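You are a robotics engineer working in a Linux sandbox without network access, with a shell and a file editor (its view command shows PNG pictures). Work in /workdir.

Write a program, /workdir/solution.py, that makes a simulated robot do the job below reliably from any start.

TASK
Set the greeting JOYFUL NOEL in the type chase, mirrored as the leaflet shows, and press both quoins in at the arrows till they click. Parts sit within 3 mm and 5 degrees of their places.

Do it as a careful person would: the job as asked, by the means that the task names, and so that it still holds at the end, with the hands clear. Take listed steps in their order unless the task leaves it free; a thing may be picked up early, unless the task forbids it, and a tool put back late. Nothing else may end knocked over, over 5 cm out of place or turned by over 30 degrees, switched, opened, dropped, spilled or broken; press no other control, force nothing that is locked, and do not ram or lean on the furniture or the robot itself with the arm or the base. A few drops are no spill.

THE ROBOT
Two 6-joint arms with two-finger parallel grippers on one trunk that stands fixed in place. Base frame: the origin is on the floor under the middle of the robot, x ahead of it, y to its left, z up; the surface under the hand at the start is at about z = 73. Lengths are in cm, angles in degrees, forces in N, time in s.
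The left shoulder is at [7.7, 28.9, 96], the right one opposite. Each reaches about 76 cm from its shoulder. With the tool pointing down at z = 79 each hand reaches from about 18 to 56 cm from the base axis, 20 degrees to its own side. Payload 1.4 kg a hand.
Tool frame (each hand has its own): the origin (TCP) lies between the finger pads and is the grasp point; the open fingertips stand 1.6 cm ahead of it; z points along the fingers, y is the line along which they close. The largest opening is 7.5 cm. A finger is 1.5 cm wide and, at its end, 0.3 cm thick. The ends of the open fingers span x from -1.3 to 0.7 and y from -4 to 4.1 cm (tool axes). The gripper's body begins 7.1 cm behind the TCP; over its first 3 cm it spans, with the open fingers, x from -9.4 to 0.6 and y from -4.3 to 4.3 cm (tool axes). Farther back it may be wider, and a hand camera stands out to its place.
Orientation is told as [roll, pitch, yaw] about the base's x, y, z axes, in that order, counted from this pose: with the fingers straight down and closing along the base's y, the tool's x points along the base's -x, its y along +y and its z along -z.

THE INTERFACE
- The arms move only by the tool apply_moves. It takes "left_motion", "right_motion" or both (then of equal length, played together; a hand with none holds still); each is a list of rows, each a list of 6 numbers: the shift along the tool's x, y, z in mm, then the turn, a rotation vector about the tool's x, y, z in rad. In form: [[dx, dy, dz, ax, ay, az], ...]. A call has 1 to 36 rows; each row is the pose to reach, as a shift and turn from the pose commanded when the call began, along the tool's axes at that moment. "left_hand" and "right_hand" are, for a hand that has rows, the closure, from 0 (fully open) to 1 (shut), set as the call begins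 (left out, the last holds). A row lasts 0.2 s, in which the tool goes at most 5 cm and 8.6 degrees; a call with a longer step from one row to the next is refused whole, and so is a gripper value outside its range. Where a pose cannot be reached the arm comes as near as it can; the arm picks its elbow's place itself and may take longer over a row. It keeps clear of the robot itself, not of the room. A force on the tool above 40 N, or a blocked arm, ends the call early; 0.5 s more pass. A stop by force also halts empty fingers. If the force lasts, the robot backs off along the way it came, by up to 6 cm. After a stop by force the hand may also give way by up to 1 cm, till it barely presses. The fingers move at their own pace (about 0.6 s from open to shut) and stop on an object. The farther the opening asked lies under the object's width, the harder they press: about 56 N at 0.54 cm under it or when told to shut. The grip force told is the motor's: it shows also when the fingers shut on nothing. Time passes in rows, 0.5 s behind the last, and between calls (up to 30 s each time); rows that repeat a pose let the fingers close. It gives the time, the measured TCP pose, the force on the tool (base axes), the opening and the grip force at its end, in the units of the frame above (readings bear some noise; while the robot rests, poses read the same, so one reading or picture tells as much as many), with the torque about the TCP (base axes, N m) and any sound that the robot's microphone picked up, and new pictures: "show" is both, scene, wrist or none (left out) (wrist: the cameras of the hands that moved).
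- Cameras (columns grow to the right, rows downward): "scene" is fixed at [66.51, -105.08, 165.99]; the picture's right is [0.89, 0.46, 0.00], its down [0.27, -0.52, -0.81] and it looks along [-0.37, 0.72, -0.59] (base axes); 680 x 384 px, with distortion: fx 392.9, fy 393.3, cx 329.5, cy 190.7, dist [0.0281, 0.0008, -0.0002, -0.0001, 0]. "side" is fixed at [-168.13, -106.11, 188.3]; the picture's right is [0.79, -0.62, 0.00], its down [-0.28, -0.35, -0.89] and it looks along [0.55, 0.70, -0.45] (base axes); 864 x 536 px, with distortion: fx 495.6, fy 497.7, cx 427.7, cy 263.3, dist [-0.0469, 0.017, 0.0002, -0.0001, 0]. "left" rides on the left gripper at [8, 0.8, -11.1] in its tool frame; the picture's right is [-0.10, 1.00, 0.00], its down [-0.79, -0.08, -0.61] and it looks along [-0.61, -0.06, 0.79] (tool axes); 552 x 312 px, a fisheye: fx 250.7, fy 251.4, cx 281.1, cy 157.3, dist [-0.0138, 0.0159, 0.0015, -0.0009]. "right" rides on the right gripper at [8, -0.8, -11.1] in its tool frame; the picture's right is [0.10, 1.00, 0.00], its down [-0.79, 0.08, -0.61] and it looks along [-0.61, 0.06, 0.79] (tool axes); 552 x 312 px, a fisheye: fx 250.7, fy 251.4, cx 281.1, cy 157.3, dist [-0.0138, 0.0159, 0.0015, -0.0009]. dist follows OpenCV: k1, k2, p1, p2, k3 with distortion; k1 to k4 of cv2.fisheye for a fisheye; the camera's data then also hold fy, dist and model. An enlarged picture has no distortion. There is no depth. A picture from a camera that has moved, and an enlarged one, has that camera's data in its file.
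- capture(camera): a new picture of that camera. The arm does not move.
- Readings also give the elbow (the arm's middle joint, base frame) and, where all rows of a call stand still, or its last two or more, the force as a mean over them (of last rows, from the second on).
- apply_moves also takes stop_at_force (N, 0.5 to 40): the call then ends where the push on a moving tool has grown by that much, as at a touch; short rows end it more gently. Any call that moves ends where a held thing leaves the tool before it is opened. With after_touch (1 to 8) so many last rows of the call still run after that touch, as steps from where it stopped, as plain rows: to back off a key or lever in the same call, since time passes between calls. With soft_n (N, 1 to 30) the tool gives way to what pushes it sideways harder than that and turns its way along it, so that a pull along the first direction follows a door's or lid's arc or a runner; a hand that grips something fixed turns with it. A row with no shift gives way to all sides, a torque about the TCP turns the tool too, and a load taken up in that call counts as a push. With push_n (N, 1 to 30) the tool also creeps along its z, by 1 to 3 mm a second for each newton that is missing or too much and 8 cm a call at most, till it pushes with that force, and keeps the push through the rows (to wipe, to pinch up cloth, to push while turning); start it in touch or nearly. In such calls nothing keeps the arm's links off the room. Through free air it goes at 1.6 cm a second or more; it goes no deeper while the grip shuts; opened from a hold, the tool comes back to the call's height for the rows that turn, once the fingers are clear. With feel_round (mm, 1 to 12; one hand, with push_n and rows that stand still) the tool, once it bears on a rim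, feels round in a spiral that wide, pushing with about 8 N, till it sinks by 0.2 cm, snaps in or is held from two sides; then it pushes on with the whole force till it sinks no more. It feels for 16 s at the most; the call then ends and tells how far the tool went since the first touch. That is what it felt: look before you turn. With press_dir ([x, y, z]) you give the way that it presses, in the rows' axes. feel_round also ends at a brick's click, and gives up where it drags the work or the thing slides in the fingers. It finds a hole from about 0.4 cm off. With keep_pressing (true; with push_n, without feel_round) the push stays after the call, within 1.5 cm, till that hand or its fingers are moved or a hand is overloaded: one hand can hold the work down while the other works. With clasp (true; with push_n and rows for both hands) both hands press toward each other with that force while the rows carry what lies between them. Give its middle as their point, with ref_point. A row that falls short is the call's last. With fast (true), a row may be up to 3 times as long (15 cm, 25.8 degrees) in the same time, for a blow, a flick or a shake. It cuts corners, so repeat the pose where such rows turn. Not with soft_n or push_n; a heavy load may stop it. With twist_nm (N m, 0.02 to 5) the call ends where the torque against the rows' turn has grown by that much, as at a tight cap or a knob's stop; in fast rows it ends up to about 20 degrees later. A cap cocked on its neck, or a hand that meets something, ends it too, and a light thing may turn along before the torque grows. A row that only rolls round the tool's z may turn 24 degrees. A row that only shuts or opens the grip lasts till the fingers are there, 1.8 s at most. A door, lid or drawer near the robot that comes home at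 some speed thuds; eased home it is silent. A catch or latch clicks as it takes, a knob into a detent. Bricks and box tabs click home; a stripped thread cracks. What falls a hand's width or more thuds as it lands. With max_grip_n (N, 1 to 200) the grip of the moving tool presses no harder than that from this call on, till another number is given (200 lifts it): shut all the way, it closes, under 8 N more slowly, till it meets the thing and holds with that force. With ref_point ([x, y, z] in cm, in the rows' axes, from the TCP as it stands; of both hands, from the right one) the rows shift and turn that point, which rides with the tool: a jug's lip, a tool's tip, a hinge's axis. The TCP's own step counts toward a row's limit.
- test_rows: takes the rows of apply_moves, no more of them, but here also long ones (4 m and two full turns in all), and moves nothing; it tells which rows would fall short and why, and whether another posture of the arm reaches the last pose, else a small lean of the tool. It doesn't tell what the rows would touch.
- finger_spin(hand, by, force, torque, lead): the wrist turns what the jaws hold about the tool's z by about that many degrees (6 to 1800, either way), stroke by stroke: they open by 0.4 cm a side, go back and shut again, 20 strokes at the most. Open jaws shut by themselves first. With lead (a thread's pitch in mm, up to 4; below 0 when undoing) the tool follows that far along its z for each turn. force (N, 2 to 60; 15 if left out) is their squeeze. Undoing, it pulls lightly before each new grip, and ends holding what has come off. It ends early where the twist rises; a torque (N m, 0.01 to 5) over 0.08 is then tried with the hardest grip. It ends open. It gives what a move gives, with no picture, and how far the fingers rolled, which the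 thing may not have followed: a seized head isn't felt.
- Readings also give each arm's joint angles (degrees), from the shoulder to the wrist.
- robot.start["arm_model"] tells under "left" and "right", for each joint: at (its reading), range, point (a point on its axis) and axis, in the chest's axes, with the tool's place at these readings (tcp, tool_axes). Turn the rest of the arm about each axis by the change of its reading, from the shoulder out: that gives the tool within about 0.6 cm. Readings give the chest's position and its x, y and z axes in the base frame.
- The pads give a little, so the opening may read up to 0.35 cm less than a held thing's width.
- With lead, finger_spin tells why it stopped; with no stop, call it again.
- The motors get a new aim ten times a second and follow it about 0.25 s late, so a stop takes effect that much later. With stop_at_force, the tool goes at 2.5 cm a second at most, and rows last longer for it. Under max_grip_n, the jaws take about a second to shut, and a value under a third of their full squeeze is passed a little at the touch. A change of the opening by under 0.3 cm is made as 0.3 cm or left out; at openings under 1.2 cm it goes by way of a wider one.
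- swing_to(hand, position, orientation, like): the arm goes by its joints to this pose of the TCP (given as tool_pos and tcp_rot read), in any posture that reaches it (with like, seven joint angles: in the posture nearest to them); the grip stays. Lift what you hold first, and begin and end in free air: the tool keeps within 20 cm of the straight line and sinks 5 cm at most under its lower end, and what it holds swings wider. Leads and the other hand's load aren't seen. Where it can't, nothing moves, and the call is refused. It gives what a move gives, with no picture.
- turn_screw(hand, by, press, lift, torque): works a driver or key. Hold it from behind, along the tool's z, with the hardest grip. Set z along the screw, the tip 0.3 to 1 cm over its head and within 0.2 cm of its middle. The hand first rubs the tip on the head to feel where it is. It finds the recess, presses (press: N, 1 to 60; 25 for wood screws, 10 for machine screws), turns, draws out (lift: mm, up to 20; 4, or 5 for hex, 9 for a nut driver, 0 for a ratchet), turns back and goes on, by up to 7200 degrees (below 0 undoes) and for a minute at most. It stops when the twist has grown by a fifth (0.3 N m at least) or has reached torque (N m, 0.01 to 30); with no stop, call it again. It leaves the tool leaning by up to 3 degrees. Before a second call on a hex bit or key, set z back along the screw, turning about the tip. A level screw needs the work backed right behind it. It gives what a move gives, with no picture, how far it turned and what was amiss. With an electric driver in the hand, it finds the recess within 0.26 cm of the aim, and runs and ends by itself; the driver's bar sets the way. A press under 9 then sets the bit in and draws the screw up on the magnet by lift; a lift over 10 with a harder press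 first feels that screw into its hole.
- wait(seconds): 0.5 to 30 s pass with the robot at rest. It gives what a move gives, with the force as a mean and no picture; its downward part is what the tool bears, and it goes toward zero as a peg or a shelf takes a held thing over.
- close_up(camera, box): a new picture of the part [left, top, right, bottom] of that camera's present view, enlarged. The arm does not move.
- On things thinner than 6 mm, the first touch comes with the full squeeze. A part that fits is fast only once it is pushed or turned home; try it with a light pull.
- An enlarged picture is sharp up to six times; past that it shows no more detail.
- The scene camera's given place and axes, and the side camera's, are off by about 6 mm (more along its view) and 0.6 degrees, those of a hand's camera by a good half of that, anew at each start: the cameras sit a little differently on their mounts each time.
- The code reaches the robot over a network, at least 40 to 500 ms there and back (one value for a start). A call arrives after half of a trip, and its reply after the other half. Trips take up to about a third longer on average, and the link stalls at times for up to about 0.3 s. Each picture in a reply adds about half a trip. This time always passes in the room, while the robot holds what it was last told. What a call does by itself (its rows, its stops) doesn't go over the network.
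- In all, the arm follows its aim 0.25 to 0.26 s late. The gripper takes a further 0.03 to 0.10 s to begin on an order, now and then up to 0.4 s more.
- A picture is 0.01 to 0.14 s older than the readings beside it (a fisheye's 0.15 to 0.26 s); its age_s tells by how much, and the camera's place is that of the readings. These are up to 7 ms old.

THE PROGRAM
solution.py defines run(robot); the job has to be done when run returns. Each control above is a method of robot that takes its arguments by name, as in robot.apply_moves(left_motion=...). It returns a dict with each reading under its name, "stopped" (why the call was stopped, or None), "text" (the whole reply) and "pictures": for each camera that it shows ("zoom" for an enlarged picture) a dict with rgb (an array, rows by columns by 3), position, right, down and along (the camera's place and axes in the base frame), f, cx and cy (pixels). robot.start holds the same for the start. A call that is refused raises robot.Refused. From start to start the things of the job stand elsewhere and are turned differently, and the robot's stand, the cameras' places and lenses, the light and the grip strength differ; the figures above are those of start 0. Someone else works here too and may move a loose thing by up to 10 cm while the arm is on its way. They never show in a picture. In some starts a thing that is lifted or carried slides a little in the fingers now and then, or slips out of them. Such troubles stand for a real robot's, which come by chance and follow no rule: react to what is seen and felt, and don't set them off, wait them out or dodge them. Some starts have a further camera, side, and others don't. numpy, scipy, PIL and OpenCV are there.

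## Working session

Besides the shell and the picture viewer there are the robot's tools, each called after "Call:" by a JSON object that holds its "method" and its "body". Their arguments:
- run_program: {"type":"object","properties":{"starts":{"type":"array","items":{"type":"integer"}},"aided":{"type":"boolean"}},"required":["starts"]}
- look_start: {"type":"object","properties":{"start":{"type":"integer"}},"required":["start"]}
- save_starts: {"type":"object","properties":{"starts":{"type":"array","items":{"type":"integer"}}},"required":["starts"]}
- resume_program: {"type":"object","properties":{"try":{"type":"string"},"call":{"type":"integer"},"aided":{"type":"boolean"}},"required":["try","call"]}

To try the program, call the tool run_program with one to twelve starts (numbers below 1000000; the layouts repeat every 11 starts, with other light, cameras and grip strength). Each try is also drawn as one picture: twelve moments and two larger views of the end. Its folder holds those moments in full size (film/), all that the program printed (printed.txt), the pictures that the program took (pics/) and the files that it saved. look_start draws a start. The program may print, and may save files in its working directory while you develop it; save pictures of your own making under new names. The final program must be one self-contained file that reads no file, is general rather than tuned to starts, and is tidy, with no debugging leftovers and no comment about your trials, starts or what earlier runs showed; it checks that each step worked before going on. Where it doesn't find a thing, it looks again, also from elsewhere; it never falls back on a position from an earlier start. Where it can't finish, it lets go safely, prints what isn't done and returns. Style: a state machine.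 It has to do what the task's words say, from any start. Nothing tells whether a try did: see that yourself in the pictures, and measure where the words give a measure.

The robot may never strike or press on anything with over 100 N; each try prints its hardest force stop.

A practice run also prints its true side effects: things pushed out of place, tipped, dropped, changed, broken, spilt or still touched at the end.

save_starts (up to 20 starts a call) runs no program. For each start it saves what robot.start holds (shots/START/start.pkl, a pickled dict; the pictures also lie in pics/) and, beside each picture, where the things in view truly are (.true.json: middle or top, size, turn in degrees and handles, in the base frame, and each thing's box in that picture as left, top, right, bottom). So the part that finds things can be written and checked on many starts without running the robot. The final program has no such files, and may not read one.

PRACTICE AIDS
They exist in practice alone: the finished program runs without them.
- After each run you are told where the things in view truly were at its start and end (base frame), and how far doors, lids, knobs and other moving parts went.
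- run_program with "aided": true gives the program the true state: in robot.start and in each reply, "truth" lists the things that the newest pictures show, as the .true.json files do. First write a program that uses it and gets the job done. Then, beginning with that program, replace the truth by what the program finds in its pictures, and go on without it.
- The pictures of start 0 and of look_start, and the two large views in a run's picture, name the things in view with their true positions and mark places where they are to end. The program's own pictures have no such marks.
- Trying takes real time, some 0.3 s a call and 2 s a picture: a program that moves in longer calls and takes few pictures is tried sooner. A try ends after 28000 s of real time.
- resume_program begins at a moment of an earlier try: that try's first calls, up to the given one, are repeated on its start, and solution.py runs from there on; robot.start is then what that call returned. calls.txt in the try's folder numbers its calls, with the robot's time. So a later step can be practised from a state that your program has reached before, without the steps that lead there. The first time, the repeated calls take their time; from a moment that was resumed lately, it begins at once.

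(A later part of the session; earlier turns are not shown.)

```bash
cd /workdir; cat src/a_geom.py src/hooks.py src/build.py dev/ed.py dev/sum.py
```

```text
"""Sets JOYFUL NOEL, mirrored, in the type chase and locks both rows with the quoins.

Lengths are in cm and angles in radians. Poses are 4x4 matrices. Unless said otherwise they are
in the work frame: origin at the middle of the chase on the slab, x from the near row to the far
row, y away from the arrows, z up. A part's frame lies at the middle of its body, with x across
it, y towards the top of its letter and z towards its printing face.
"""
import contextlib
import itertools
from collections import Counter, namedtuple

import cv2
import numpy as np
from scipy.spatial import ConvexHull
from scipy.spatial.transform import Rotation

# ------------------------------------------------------------------------------------ geometry

DEG = np.pi / 180
X, Y, Z = 0, 1, 2
UP = np.array([0.0, 0.0, 1.0])


def shift(*offset):
    """The pose(s) of a pure translation, given as three numbers or as an array of vectors."""
    offset = np.asarray(offset if len(offset) == 3 else offset[0], float)
    T = np.tile(np.eye(4), offset.shape[:-1] + (1, 1))
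    T[..., :3, 3] = offset
    return T


def turn(axis, angle):
    """The pose(s) of a pure rotation about a coordinate axis."""
    angle = np.asarray(angle, float)
    T = np.tile(np.eye(4), angle.shape + (1, 1))
    i, j = (axis + 1) % 3, (axis + 2) % 3
    T[..., i, i] = T[..., j, j] = np.cos(angle)
    T[..., j, i] = np.sin(angle)
    T[..., i, j] = -np.sin(angle)
    return T


def frame(R, p=(0, 0, 0)):
    T = np.tile(np.eye(4), np.shape(R)[:-2] + (1, 1))
    T[..., :3, :3] = R
    T[..., :3, 3] = p
    return T


def inv(T):
    R = np.swapaxes(T[..., :3, :3], -1, -2)
    return frame(R, -(R @ T[..., :3, 3:])[..., 0])


def carry(T, points):
    """Points of a frame, or of many frames, in the frame's parent."""
    points = np.asarray(points, float)
    if points.ndim == 1:
        return T[..., :3, :3] @ points + T[..., :3, 3]
    return points @ np.swapaxes(T[..., :3, :3], -1, -2) + T[..., None, :3, 3]


def from_step(step):
    """The pose(s) of a step: a translation and a rotation vector."""
    step = np.asarray(step, float)
    return frame(Rotation.from_rotvec(step[..., 3:]).as_matrix(), step[..., :3])


def to_step(T):
    return np.concatenate([T[..., :3, 3], Rotation.from_matrix(T[..., :3, :3]).as_rotvec()], -1)


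def adjoint(T):
    """Takes a small step in a frame to the same step in the frame's parent."""
    R, A = T[:3, :3], np.zeros((6, 6))
    A[:3, :3] = A[3:, 3:] = R
    A[:3, 3:] = np.cross(T[:3, 3], R.T).T
    return A


def distance(A, B):
    """How far two poses are apart: a length and an angle."""
    step = to_step(inv(A) @ B)
    return np.linalg.norm(step[..., :3], axis=-1), np.linalg.norm(step[..., 3:], axis=-1)


def unit(v):
    return v / (np.linalg.norm(v, axis=-1, keepdims=True) + 1e-12)


def grid(*axes):
    return np.array(list(itertools.product(*axes)), float)


def stiffness_of(sigmas):
    return np.diag(1 / np.asarray(sigmas, float) ** 2)


# ---------------------------------------------------------------------------------- kinematics

UPPER_ARM, FOREARM, FOREARM_BEND, WRIST = 26.4, np.hypot(24.5, 6.0), np.arctan2(6.0, 24.5), 7.38
SHOULDER, FLANGE_TO_TCP = 2.0, np.array([4.4, 0.0, 16.65])
AXES = (Z, Y, Y, Y, X, Z)
LINKS = shift([(SHOULDER, 0, 0), (0, 0, UPPER_ARM), (-6.0, 0, 24.5), (0, 0, WRIST), (0, 0, 0),
               FLANGE_TO_TCP])
JOINT_LOW = np.array([-100, -40, 31, -75, -78, -108]) * DEG
JOINT_HIGH = np.array([100, 105, 150, 78, 78, 108]) * DEG
JOINT_SPRING = np.array([80, 80, 80, 10, 10, 10.0])                    # N m / rad
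JOINT_FRICTION = np.array([0.11, 0.4, 0.12, 0.13, 0.12, 0.09]) * DEG   # lag behind the command
DOWNWARD = turn(Y, np.pi)
BODY_FRONT = 11.0
HAND_CORNERS = [(x, y * side, z) for x, y, z in ((10.4, 2.2, -12.1), (-8.7, 6, -4.6), (0.7, 6, -4.6))
                for side in (1, -1)]


def forward(q):
    """The TCP's pose(s) in the frame of the arm's first joint."""
    T = np.eye(4)
    for k, axis in enumerate(AXES):
        T = T @ turn(axis, q[..., k]) @ LINKS[k]
    return T


def inverse(T):
    """Joint angles for TCP pose(s); a pose beyond reach gets a fully stretched elbow."""
    R = T[..., :3, :3]
    wrist = T[..., :3, 3] - R @ FLANGE_TO_TCP
    swing = np.arctan2(wrist[..., 1], wrist[..., 0])
    c, s, z = np.cos(swing), np.sin(swing), R[..., 2]
    lean = -np.arcsin(np.clip(z[..., 1] * c - z[..., 0] * s, -1, 1))
    pitch = np.arctan2(z[..., 0] * c + z[..., 1] * s, z[..., 2]) % (2 * np.pi)
    out = np.hypot(wrist[..., 0], wrist[..., 1]) - SHOULDER - WRIST * np.sin(pitch)
    rise = wrist[..., 2] - WRIST * np.cos(pitch)
    cosine = (out ** 2 + rise ** 2 - UPPER_ARM ** 2 - FOREARM ** 2) / (2 * UPPER_ARM * FOREARM)
    bend = np.arccos(np.clip(cosine, -1, 1))
    shoulder = np.arctan2(out, rise) - np.arctan2(FOREARM * np.sin(bend),
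                                                  UPPER_ARM + FOREARM * np.cos(bend))
    elbow = bend + FOREARM_BEND
    lean_axis = np.stack([np.cos(pitch) * c, np.cos(pitch) * s, -np.sin(pitch)], -1)
    roll = np.arctan2(-(lean_axis * R[..., 1]).sum(-1), (lean_axis * R[..., 0]).sum(-1))
    return np.stack([swing, shoulder, elbow, pitch - shoulder - elbow, lean, roll], -1)


def joint_room(q):
    """How far the arm is from its nearest limit, below zero out of reach. The robot's body is a
    limit too; a centimetre from it counts as four degrees."""
    ahead = carry(forward(q), HAND_CORNERS)[..., X].min(-1) - BODY_FRONT
    return np.minimum(np.minimum(q - JOINT_LOW, JOINT_HIGH - q).min(-1), 4 * DEG * ahead)


def tool_jacobian(q):
    """The TCP's step in its own frame for each joint's motion."""
    return np.array([to_step(inv(forward(q)) @ forward(q + 1e-4 * e)) / 1e-4 for e in np.eye(6)]).T


def blend(q, doubt, tcp):
    """The joint angles that best fit both these rough ones and a reading of the TCP's pose."""
    J = tool_jacobian(q)
    weighted = J.T @ stiffness_of([0.01] * 3 + [0.05 * DEG] * 3)
    return q + np.linalg.solve(weighted @ J + np.eye(6) / doubt ** 2, weighted @ to_step(inv(forward(q)) @ tcp))


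def tool_attitude(yaw, pitch):
    """Fingers down, pitched so that they point away from the camera's side, then yawed."""
    return turn(Z, yaw) @ turn(Y, -np.asarray(pitch)) @ DOWNWARD



# ---- development hooks
import pickle, time, traceback
np.set_printoptions(linewidth=200, suppress=True, precision=2)
LOG = []
MMD = np.array([10, 10, 10, 57.3, 57.3, 57.3])
JOB = None
def trace(*a):
    with open('trace.txt', 'a') as f: print(*a, file=f)
def _wrap(cls, name, after):
    f = getattr(cls, name)
    def g(self, *a, **k):
        r = f(self, *a, **k); after(self, r, *a, **k); return r
    setattr(cls, name, g)
def describe(shape, pose):
    return '%s(%.2f,%.2f,%.2f|%.0f t%.0f)' % (shape.name, *pose[:3, 3], np.arctan2(-pose[0, 1], pose[1, 1]) / DEG, np.arccos(np.clip(pose[2, 2], -1, 1)) / DEG)
def att(T):
    return '(%.1f,%.1f,%.1f y%.0f p%.0f r%.0f)' % (*carry(T, TIP), np.degrees(np.arctan2(-T[0, 1], T[1, 1])), np.degrees(np.arctan2(-T[2, 0], -T[2, 2])), np.degrees(np.arcsin(T[2, 1])))
def world_step(A, B):
    return np.r_[B[:3, 3] - A[:3, 3], Rotation.from_matrix(B[:3, :3] @ A[:3, :3].T).as_rotvec()] * MMD
NP = [0]
def _pic(arm, pic, box):
    NP[0] += 1
    ok, jpg = cv2.imencode('.png', pic['rgb'])
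    LOG.append(dict(kind='pic', n=NP[0], arm=arm.name, q=arm.q.copy(), png=jpg, pic={k: v for k, v in pic.items() if k != 'rgb'}, opening=arm.opening, eye=arm.tcp @ arm.mount, mount=arm.mount, t=arm.reply['time'], fits=[],
                    parts=[(p.shape.name, p.pose, p.certainty, p.slot is not None) for p in JOB.bench.parts]))
_wrap(Arm, 'picture', _pic)
def lastpic(): return next(e for e in LOG[::-1] if e['kind'] == 'pic')
_send0 = Arm.send
REASON = ['']
_anchor0 = Arm.anchor
def _anchor(arm, *a):
    REASON[0] = ' | '.join(l[:200] for l in arm.reply.get('text', '').splitlines() if not l.startswith(('left_', 'right_', 'chest', 'time'))); _anchor0(arm, *a)
Arm.anchor = _anchor
def _send(arm, aims, opening=None, **k):
    try: _send0(arm, aims, opening, **k)
    except Interrupted as e:
        trace('   INTERRUPTED', e, 'open', arm.opening, att(arm.tcp), (arm.q / DEG).round(), REASON[0]); raise
    finally:
        LOG.append(dict(kind='move', arm=arm.name, q=arm.q.copy(), aims=np.array(aims), t=arm.reply['time'], state=STATE[0], tcp=arm.tcp, opening=arm.opening, text=arm.reply['text'], force=arm.reply[arm.name + '_force']))
    snd = [l for l in arm.reply['text'].splitlines() if 'heard' in l]
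    if snd: trace('   SOUND', snd)
    if STATE[0] in VERBOSE: trace('     move t%.1f n%d' % (arm.reply['time'], len(aims)), att(arm.tcp), 'z%.2f' % carry(arm.tcp, TIP)[2], 'w%.2f' % arm.opening, 'F', arm.reply[arm.name + '_force'], 'lag', (arm.aim - arm.q) / DEG)
Arm.send = _send
VERBOSE = ()
_settle0 = Arm.settle
def _settle(arm, goal, tol=0.25, opening=None):
    n = len(LOG); _settle0(arm, goal, tol, opening)
    if STATE[0] == 'insert' or len(LOG) - n > 2: trace('   settle', len(LOG) - n, world_step(goal, arm.tcp), 'droop', arm.droop / DEG)
Arm.settle = _settle
def _slide(arm, r, *poses, **k):
    if STATE[0] in ('insert', 'put_down') and k.get('pace', 1) < 1: trace('   slide', world_step(poses[-1], arm.tcp), 'part z %.2f' % (arm.tcp @ inv(JOB.hold))[2, 3])
_wrap(Arm, 'slide', _slide)
def _grip(arm, r, opening): trace('   grip %.2f -> %.2f' % (opening, arm.opening), arm.reply[arm.name + '_grip_force'])
_wrap(Arm, 'grip', _grip)
_learn = Arm.learn
def learn(arm, view, chase):
    before = to_step(chase.pose); eye = inv(chase.pose) @ view.eye; lastpic()['fits'].append(('chase', inv(view.eye) @ chase.pose, chase.score)); _learn(arm, view, chase)
    if STATE[0] not in ('get_ready', 'survey', 'search'): trace('   learn #%d' % NP[0], arm.name[0], 's%.2f v%.2f' % (chase.score, chase.in_view), before * MMD, '->', to_step(view.eye @ inv(eye)) * MMD)
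Arm.learn = learn
_track = track
def track(view, shape, guess, *a, **k):
    import sys
    fit = _track(view, shape, guess, *a, **k)
    if sys._getframe(1).f_code.co_name != 'update':
        lastpic()['fits'].append((shape.name, inv(view.eye) @ fit.pose, fit.score)); lastpic()['guess'] = inv(view.eye) @ guess
        trace('   track #%d' % NP[0], shape.name, 's%.2f v%.2f' % (fit.score, fit.in_view), world_step(guess, fit.pose))
    return fit
_fit_held = fit_held
def fit_held(view, shape, seat):
    fit = _fit_held(view, shape, seat)
    lastpic()['fits'].append((shape.name, inv(view.eye) @ fit.pose, fit.score)); lastpic()['guess'] = inv(view.eye) @ seat
    trace('   held #%d' % NP[0], shape.name, 's%.1f' % fit.score, world_step(seat, fit.pose))
    return fit
def _check(job, pose): trace('   CHECK', job.part.shape.name, world_step(job.slot.pose, pose)[:5], 'lean %.1f' % (lean_of(pose) / DEG))
Job.note_check = _check
STATE = ['']
def _run(job):
    global JOB
    JOB, state = job, job.get_ready
    t0 = time.time()
    try:
        while state:
            n = STATE[0] = state.__name__
            extra = ''
            if n == 'take': extra = '%s %s %.1f %s open %.1f' % (describe(job.part.shape, job.part.pose), job.pick.arm.name, job.pick.cost, att(job.part.pose @ job.pick.grip), job.pick.opening) + ' SKEW' * int(distance(job.pick.grip, job.pick.hold)[1] > .01)
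            if n in ('insert', 'put_down'): extra = '%s %s cost %.1f' % (describe(job.part.shape, job.drop.pose), att(job.drop.pose @ job.hold), job.drop.cost)
            if n in ('inspect', 'lost'): extra = describe(job.part.shape, job.part.pose) + ' %.2f' % job.part.certainty
            if n == 'search': extra = str([s.name for s in job.bench.missing()])
            if n == 'choose' and job.slot is None: extra = ' '.join(describe(p.shape, p.pose) + '%.2f' % p.certainty for p in job.bench.parts)
            if n != 'choose' or extra: trace(n.upper(), 't%.0f #%d' % (max(a.reply['time'] for a in job.arms), NP[0]), extra)
            try: state = state()
            except Interrupted as e: state = job.recover; trace('   interrupted:', e)
    except Exception:
        trace(traceback.format_exc()); print(traceback.format_exc())
    trace('END real %.0f s, %d pictures, %d moves' % (time.time() - t0, NP[0], len(LOG) - NP[0]))
    pickle.dump(dict(log=LOG, arms={a.name: dict(base=a.model.base, errors=a.model.errors, mount=a.mount, read_mount=a.read_mount, sights=[tuple(s) for s in a.model.sights]) for a in job.arms},
                     parts=[(p.shape.name, p.pose, p.certainty) for p in job.bench.parts]), open('log.pkl', 'wb'))
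Job.run = _run
def _way(pl, r, arm, hold, goal): trace('   way', len(r), att(r[0]))
_wrap(Planner, 'way_in', _way)
import glob,sys
files=sorted(glob.glob('/workdir/src/[a-z]_*.py'))+(['/workdir/src/hooks.py'] if 'dev' in sys.argv else [])+[a for a in sys.argv[1:] if a.endswith('.py')]
src=''.join(open(f).read() for f in files); compile(src,'solution.py','exec'); open('/workdir/solution.py','w').write(src); print(len(src.splitlines()),'lines')
def sub(f,a,b,n=1):
    f='/workdir/src/'+f; s=open(f).read(); assert s.count(a)>=1,(f,a); assert n==0 or s.count(a)==n,(f,a,s.count(a)); open(f,'w').write(s.replace(a,b))
def between(f,a,b,new):
    f='/workdir/src/'+f; s=open(f).read(); assert s.count(a)==1,(f,a,s.count(a)); i=s.index(a); j=s.index(b,i+1) if b else len(s); open(f,'w').write(s[:i]+new+s[j:])
# sum.py RUN : one-line-per-event digest of anything unusual
import sys,glob,re
for d in sorted(glob.glob(f'/workdir/runs/{sys.argv[1]}*')):
    L=open(d+'/trace.txt').read().splitlines(); out=[]; hops=0; n=0; cur=''; chk=[]
    for i,l in enumerate(L):
        w=l.split()
        if not w: continue
        if w[0]=='TAKE': n+=1; cur=w[3].split('(')[0]
        if w[0]=='INSERT':
            k=0
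            for m in L[i+1:]:
                if not m.startswith(' '): break
                k+=m.strip().startswith('settle')
            if k>1: out.append(f'{cur}:{k}hops{w[2]}')
        if w[0] in('LOST','RECOVER','REJECT','FINISH') or w[0]=='PRESS' and cur!='quoin' or w[0]=='SEARCH' and '[]' not in l: out.append(w[0]+w[2]+(''.join(w[3:]) if w[0]=='SEARCH' else ':'+cur))
        if w[0]=='INTERRUPTED' or w[0]=='interrupted:': out.append(' '.join(w[:6]))
        if w[0]=='SOUND' and 'snap' not in l: out.append(l.strip())
        if w[0]=='held':
            v=[float(x) for x in re.findall(r'-?\d+\.\d*',l[l.index('['):])]; s=float(w[3][1:])
            if max(abs(v[0]),abs(v[2]))>4 or abs(v[4])>4 or s<3: out.append(f'held{w[1]}:{w[2]} s{s:.0f}({v[0]:.0f},{v[2]:.0f},{v[4]:.0f})')
        if w[0]=='CHECK' and l.startswith(' '):
            v=[float(x) for x in re.findall(r'-?\d+\.\d*',l[l.index('['):])]
            if w[1]!='quoin': chk.append(v)
            else: out.append('q(%.0f,%.0f)'%(v[2],v[5]))
        if 'Error' in l: out.append(l)
    print(d.split('/')[-1],n,'picks;',L[-1][4:30],'| chk |y|%.1f z%.1f..%.1f lean%.1f |'%(max(abs(v[1]) for v in chk),min(v[2] for v in chk),max(v[2] for v in chk),max(v[5] for v in chk)) if chk else '',' '.join(out))
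```

```bash
cd /workdir; cp -r src src_bak4; ls runs | tail -12; d=$(ls -d runs/026_*21*); grep -n "quoin" $d/trace.txt | head -40; python dev/sum.py 026
```

```text
025_start12
025_start13
025_start14
025_start15
026_start16
026_start17
026_start18
026_start19
026_start20
026_start21
026_start22
026_start23
4:CHOOSE t165 #26 star(0.58,13.63,1.06|91 t3)0.72 quoin(7.36,-13.18,0.73|91 t90)0.72 L(-12.24,8.56,1.14|-136 t1)0.67 U(-16.18,-17.79,0.80|106 t20)0.65 O(-9.38,-27.09,1.08|175 t1)0.60 L(-4.90,-32.64,0.67|173 t27)0.55 F(6.09,-30.56,1.02|-60 t1)0.58 star(-1.11,-18.24,1.10|-123 t2)0.66 quoin(6.06,-22.28,0.52|11 t90)0.73 O(-6.69,-21.10,1.03|33 t0)0.57 Y(-14.82,1.38,1.02|-13 t1)0.71 N(-8.76,32.65,0.56|40 t19)0.55 J(-5.42,21.28,0.93|-120 t2)0.67 E(-2.51,27.66,0.92|68 t1)0.75 rule(6.20,22.26,0.88|-0 t2)0.63
113:INSPECT t495 #55 quoin(5.98,-22.15,0.65|11 t89) 0.91
114:TAKE t504 #56 quoin(5.90,-22.58,0.77|10 t91) right 4.1 (6.2,-22.5,0.9 y10 p19 r-0) open 6.0
115:   track #57 quoin s0.95 v1.00 [-0.28  0.14  0.31 -0.03  0.49  0.26]
118:   held #58 quoin s9.7 [ 0.81  0.19  0.1   0.17 -0.18  0.02]
119:PUT_DOWN t525 #58 quoin(-21.50,-12.00,-0.10|120 t90) (-21.6,-11.8,-0.2 y120 p20 r0) cost 2.4
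122:TAKE t534 #58 quoin(-21.57,-12.08,-0.10|120 t90) right 2.1 (-21.5,-12.2,0.0 y120 p-35 r-0) open 6.0
123:   track #59 quoin s0.81 v1.00 [-1.49  0.21  1.83 -0.04  1.36  0.16]
126:   held #60 quoin s8.8 [-0.32  0.28  0.14  0.19  0.29 -0.05]
128:INSERT t556 #61 quoin(3.66,-7.81,2.55|90 t0) (3.7,-7.9,2.3 y90 p55 r0) cost 0.6
135:   track #62 quoin s0.20 v0.84 [-2.17 -3.99 -1.79  4.5  -2.58  1.02]
137:   track #63 quoin s0.62 v0.90 [ 1.31 -1.6  -2.12 33.42 -1.1   0.1 ]
138:   CHECK quoin [ 0.   -2.06 -0.41 33.42 -1.1 ] lean 33.4
140:INSPECT t576 #63 quoin(3.66,-8.02,1.76|-90 t33) 0.91
141:LOST t580 #64 quoin(3.66,-8.02,1.76|-90 t33) 0.13
142:SEARCH t580 #64 ['quoin']
143:INSPECT t584 #65 quoin(7.36,-13.18,0.73|91 t90) 0.72
144:TAKE t596 #66 quoin(7.34,-13.47,0.78|90 t90) right 4.3 (7.7,-13.5,0.6 y0 p25 r-0) open 4.7
145:   track #67 quoin s0.77 v1.00 [-0.21  0.42 -0.66 -0.24 -0.08  0.04]
148:   held #68 quoin s6.2 [ 1.02  0.18 -0.79 -0.06 -0.12 -0.31]
149:PUT_DOWN t620 #68 quoin(-21.50,20.00,-0.10|165 t90) (-21.4,20.4,-0.3 y75 p25 r0) cost 2.1
152:TAKE t631 #68 quoin(-21.47,20.23,-0.10|165 t90) right 3.0 (-21.3,20.2,0.0 y165 p-30 r-0) open 6.0
153:   track #69 quoin s0.81 v1.00 [-0.19  1.17  3.56 -0.62  1.65 -0.3 ]
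156:   held #70 quoin s8.6 [ 1.08  0.23  0.44  0.09 -0.95 -0.03]
158:INSERT t661 #71 quoin(3.66,-7.81,3.00|90 t0) (3.7,-8.0,2.9 y90 p59 r0) cost 1.0
181:   held #72 quoin s8.8 [-0.14  0.05  0.04  0.   -0.62 -0.12]
183:INSERT t723 #73 quoin(3.66,-7.81,2.80|90 t0) (3.7,-8.0,2.7 y90 p58 r0) cost 0.8
206:   held #74 quoin s9.0 [-0.    0.01 -0.02 -0.06  0.19  0.06]
207:PUT_DOWN t787 #74 quoin(-21.50,-20.00,0.38|75 t5) (-21.5,-20.2,0.3 y75 p54 r0) cost 1.5
211:TAKE t799 #74 quoin(-21.35,-20.01,0.35|74 t0) right 1.1 (-21.6,-20.9,0.2 y74 p-30 r-0) open 6.0
212:   track #75 quoin s0.64 v1.00 [-1.69  0.92  1.81 -0.28  1.17  0.6 ]
215:   held #76 quoin s8.1 [-1.07  0.12 -0.93 -0.23  0.86  0.26]
217:INSERT t830 #77 quoin(3.66,-7.81,2.30|-90 t0) (3.6,-6.7,1.9 y-90 p-29 r-0) cost 0.1
240:   held #78 quoin s4.5 [-3.23  0.    5.09  0.06  0.89 -0.11]
242:   held #80 quoin s6.3 [-0.12 -0.11 -0.22 -0.08 -1.23  0.01]
244:INSERT t902 #81 quoin(3.66,-7.81,2.30|-90 t0) (3.7,-6.7,2.5 y-90 p-29 r-0) cost 0.0
267:   held #82 quoin s5.7 [-0.41  0.11  0.48 -0.01  0.14 -0.01]
268:PUT_DOWN t968 #82 quoin(-26.00,-4.00,0.35|90 t0) (-26.0,-5.2,0.6 y90 p-29 r-0) cost 1.1
271:TAKE t978 #82 quoin(-25.86,-4.10,0.35|90 t0) right 1.1 (-25.9,-5.0,0.2 y90 p-30 r-0) open 6.0
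272:   track #83 quoin s0.53 v1.00 [ 0.47 -0.31  0.24  1.61 -3.22  0.74]
026_start16 24 picks; real 1227 s, 107 pictures, | chk |y|0.9 z-0.1..1.1 lean1.5 | held#29:L s7(2,-1,-4) LOST#33:U q(1,0) q(1,0) FINISH#107:quoin
026_start17 26 picks; real 1294 s, 124 pictures, | chk |y|1.1 z-0.1..0.7 lean1.8 | SEARCH#27['F','E'] q(1,1) held#82:L s6(-5,-2,-9) held#95:E s7(1,-1,7) quoin:7hops#121 quoin:2hops#123 q(1,2) FINISH#124:quoin
026_start18 21 picks; real 1087 s, 106 pictures, | chk |y|1.4 z-0.1..1.3 lean1.9 | LOST#61:quoin q(1,1) q(1,1) FINISH#106:quoin
026_start19 20 picks; real 1090 s, 102 pictures, | chk |y|1.6 z-0.1..1.3 lean2.6 | F:6hops#40 q(1,1) L:2hops#78 held#100:quoin s-6(-0,1,-3) q(0,1) FINISH#102:quoin
026_start20 24 picks; real 1129 s, 110 pictures, | chk |y|2.4 z-0.2..2.3 lean1.7 | held#33:U s4(2,7,21) quoin:2hops#67 q(1,1) q(1,1) FINISH#110:quoin
026_start21 18 picks; real 2274 s, 119 pictures, | chk |y|0.9 z-0.3..0.8 lean1.1 | q(-0,33) REJECT#63:quoin LOST#64:quoin SEARCH#64['quoin'] quoin:7hops#71 quoin:7hops#73 quoin:7hops#77 held#78:quoin s4(-3,5,1) quoin:7hops#81 quoin:7hops#85 quoin:7hops#87 held#90:quoin s7(3,-5,3) quoin:7hops#93 held#94:quoin s5(-3,5,-0) held#96:quoin s9(3,-5,0) quoin:7hops#99 held#102:quoin s6(5,-5,4) quoin:7hops#105 quoin:7hops#107 held#111:quoin s-5(-0,-2,5) held#113:quoin s7(-0,1,5) quoin:7hops#114 held#115:quoin s7(3,-5,0) quoin:7hops#118 FINISH#119:quoin
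026_start22 18 picks; real 1210 s, 101 pictures, | chk |y|1.2 z-0.5..1.5 lean5.0 | held#56:quoin s6(-3,5,-0) held#58:quoin s9(4,-4,5) q(1,1) PRESS#64:rule star:3hops#68 O:7hops#83 q(1,0) FINISH#101:quoin
026_start23 19 picks; real 1061 s, 98 pictures,  | chk |y|0.8 z-0.3..1.3 lean2.1 | q(0,0) held#96:quoin s11(-2,2,4) quoin:2hops#97 q(1,0) FINISH#98:quoin
```

```bash
cd /workdir; d=runs/026_start21; sed -n 122,142p $d/trace.txt; cat dev/show.py | head -40; python dev/show.py 026_start21 60 61 62 63 raw; grep -n "INSERT.*quoin" runs/026_*/trace.txt | grep -v start21 | cut -c1-170
```

```text
TAKE t534 #58 quoin(-21.57,-12.08,-0.10|120 t90) right 2.1 (-21.5,-12.2,0.0 y120 p-35 r-0) open 6.0
   track #59 quoin s0.81 v1.00 [-1.49  0.21  1.83 -0.04  1.36  0.16]
   grip 0.00 -> 3.71 56.0
CARRY t548 #59 
   held #60 quoin s8.8 [-0.32  0.28  0.14  0.19  0.29 -0.05]
   learn #61 r s0.72 v0.67 [ 0.11  0.56 -0.17  0.04  0.12  0.05] -> [ 0.07  0.48 -0.08  0.03  0.08  0.05]
INSERT t556 #61 quoin(3.66,-7.81,2.55|90 t0) (3.7,-7.9,2.3 y90 p55 r0) cost 0.6
   way 2 (3.7,-7.9,3.1 y90 p55 r0)
   settle 2 [ 0.29 -1.   -0.63 -0.33  0.06 -0.06] droop [ 0.   -0.08 -0.14  0.06 -0.27 -0.09]
   slide [-1.75  0.57  1.29  0.39  0.26 -0.15] part z 2.34
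   grip 4.30 -> 4.30 0.1
CHECK t566 #61 
   learn #62 r s0.83 v0.40 [-1.21  0.99  0.79 -0.04  0.2   0.06] -> [-1.18  0.86  0.93 -0.03  0.22  0.06]
   track #62 quoin s0.20 v0.84 [-2.17 -3.99 -1.79  4.5  -2.58  1.02]
   learn #63 r s0.74 v0.58 [-0.45 -1.38  1.74 -0.17  0.43 -0.33] -> [-0.6  -1.1   1.64 -0.19  0.43 -0.3 ]
   track #63 quoin s0.62 v0.90 [ 1.31 -1.6  -2.12 33.42 -1.1   0.1 ]
   CHECK quoin [ 0.   -2.06 -0.41 33.42 -1.1 ] lean 33.4
REJECT t576 #63 
INSPECT t576 #63 quoin(3.66,-8.02,1.76|-90 t33) 0.91
LOST t580 #64 quoin(3.66,-8.02,1.76|-90 t33) 0.13
SEARCH t580 #64 ['quoin']
# show.py run n1 n2 ...  [raw] [guess]
exec(open('/workdir/dev/lib.py').read())
P=pics(logof(sys.argv[1])); ims=[]
for n in [int(a) for a in sys.argv[2:] if a.isdigit()]:
    e=P[n]; v=viewof(e); fits=[] if 'raw' in sys.argv else [Fit(SH[s],v.eye@T,sc,0,0) for s,T,sc in e['fits']]
    if 'parts' in sys.argv: fits+=[Fit(SH[s],T,c,0,0) for s,T,c,_ in e['parts']]
    im=draw(v,fits,min(2.2,200/np.quantile(v.grey,.98)))
    if 'guess' in sys.argv and 'guess' in e:
        for u in edge_marks(v,SH[[f[0] for f in e['fits'] if f[0]!='chase'][-1]],v.eye@e['guess'],(),3).pixels: im[int(round(u[1])),int(round(u[0]))]=(255,0,255)
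    cv2.putText(im,'#%d'%n,(5,18),0,.6,(0,255,255),2); ims.append(im)
save(ims,2 if len(ims)==4 else 3)
runs/026_start16/trace.txt:147:INSERT t701 #69 quoin(3.66,-7.81,2.30|90 t0) (3.6,-8.0,2.3 y-90 p-41 r0) cost 0.2
runs/026_start16/trace.txt:292:INSERT t1186 #106 quoin(-3.66,-7.81,2.30|90 t0) (-3.7,-8.0,2.2 y-90 p-41 r0) cost 0.3
runs/026_start17/trace.txt:142:INSERT t666 #69 quoin(3.66,-7.81,2.55|90 t0) (3.7,-7.7,2.5 y90 p55 r0) cost 0.6
runs/026_start17/trace.txt:327:INSERT t1283 #121 quoin(-3.66,-7.81,2.30|90 t0) (-3.6,-8.0,2.3 y90 p55 r-0) cost 0.5
runs/026_start17/trace.txt:352:INSERT t1325 #123 quoin(-3.66,-7.81,2.30|90 t0) (-3.6,-8.0,2.3 y90 p52 r-0) cost 0.5
runs/026_start18/trace.txt:141:INSERT t605 #67 quoin(3.66,-7.81,2.55|90 t0) (3.7,-7.8,3.0 y90 p60 r-0) cost 0.7
runs/026_start18/trace.txt:284:INSERT t1019 #105 quoin(-3.66,-7.81,2.30|-90 t0) (-3.6,-7.8,1.9 y-90 p21 r0) cost 0.1
runs/026_start19/trace.txt:140:INSERT t562 #60 quoin(3.66,-7.81,2.55|90 t0) (3.6,-8.2,2.2 y-90 p-40 r-0) cost 0.5
runs/026_start19/trace.txt:296:INSERT t1046 #101 quoin(-3.66,-7.81,3.00|90 t0) (-3.7,-8.0,2.2 y90 p55 r0) cost 0.9
runs/026_start20/trace.txt:151:INSERT t633 #67 quoin(3.66,-7.81,3.00|-90 t0) (3.8,-7.8,3.6 y0 p30 r-1) cost 0.3
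runs/026_start20/trace.txt:315:INSERT t1129 #109 quoin(-3.66,-7.81,2.55|90 t0) (-3.6,-7.9,2.3 y90 p53 r0) cost 0.6
runs/026_start22/trace.txt:119:INSERT t569 #59 quoin(3.66,-7.81,2.30|90 t0) (3.6,-7.9,2.7 y-90 p-35 r-0) cost 0.2
runs/026_start22/trace.txt:296:INSERT t1176 #100 quoin(-3.66,-7.81,2.30|90 t0) (-3.7,-7.8,1.9 y-91 p-41 r-0) cost 0.2
runs/026_start23/trace.txt:126:INSERT t588 #60 quoin(3.66,-7.81,2.55|90 t0) (3.7,-7.9,2.2 y90 p55 r-0) cost 0.6
runs/026_start23/trace.txt:272:INSERT t1037 #97 quoin(-3.66,-7.81,2.30|90 t0) (-3.7,-7.7,2.4 y-90 p-36 r0) cost 0.2
```

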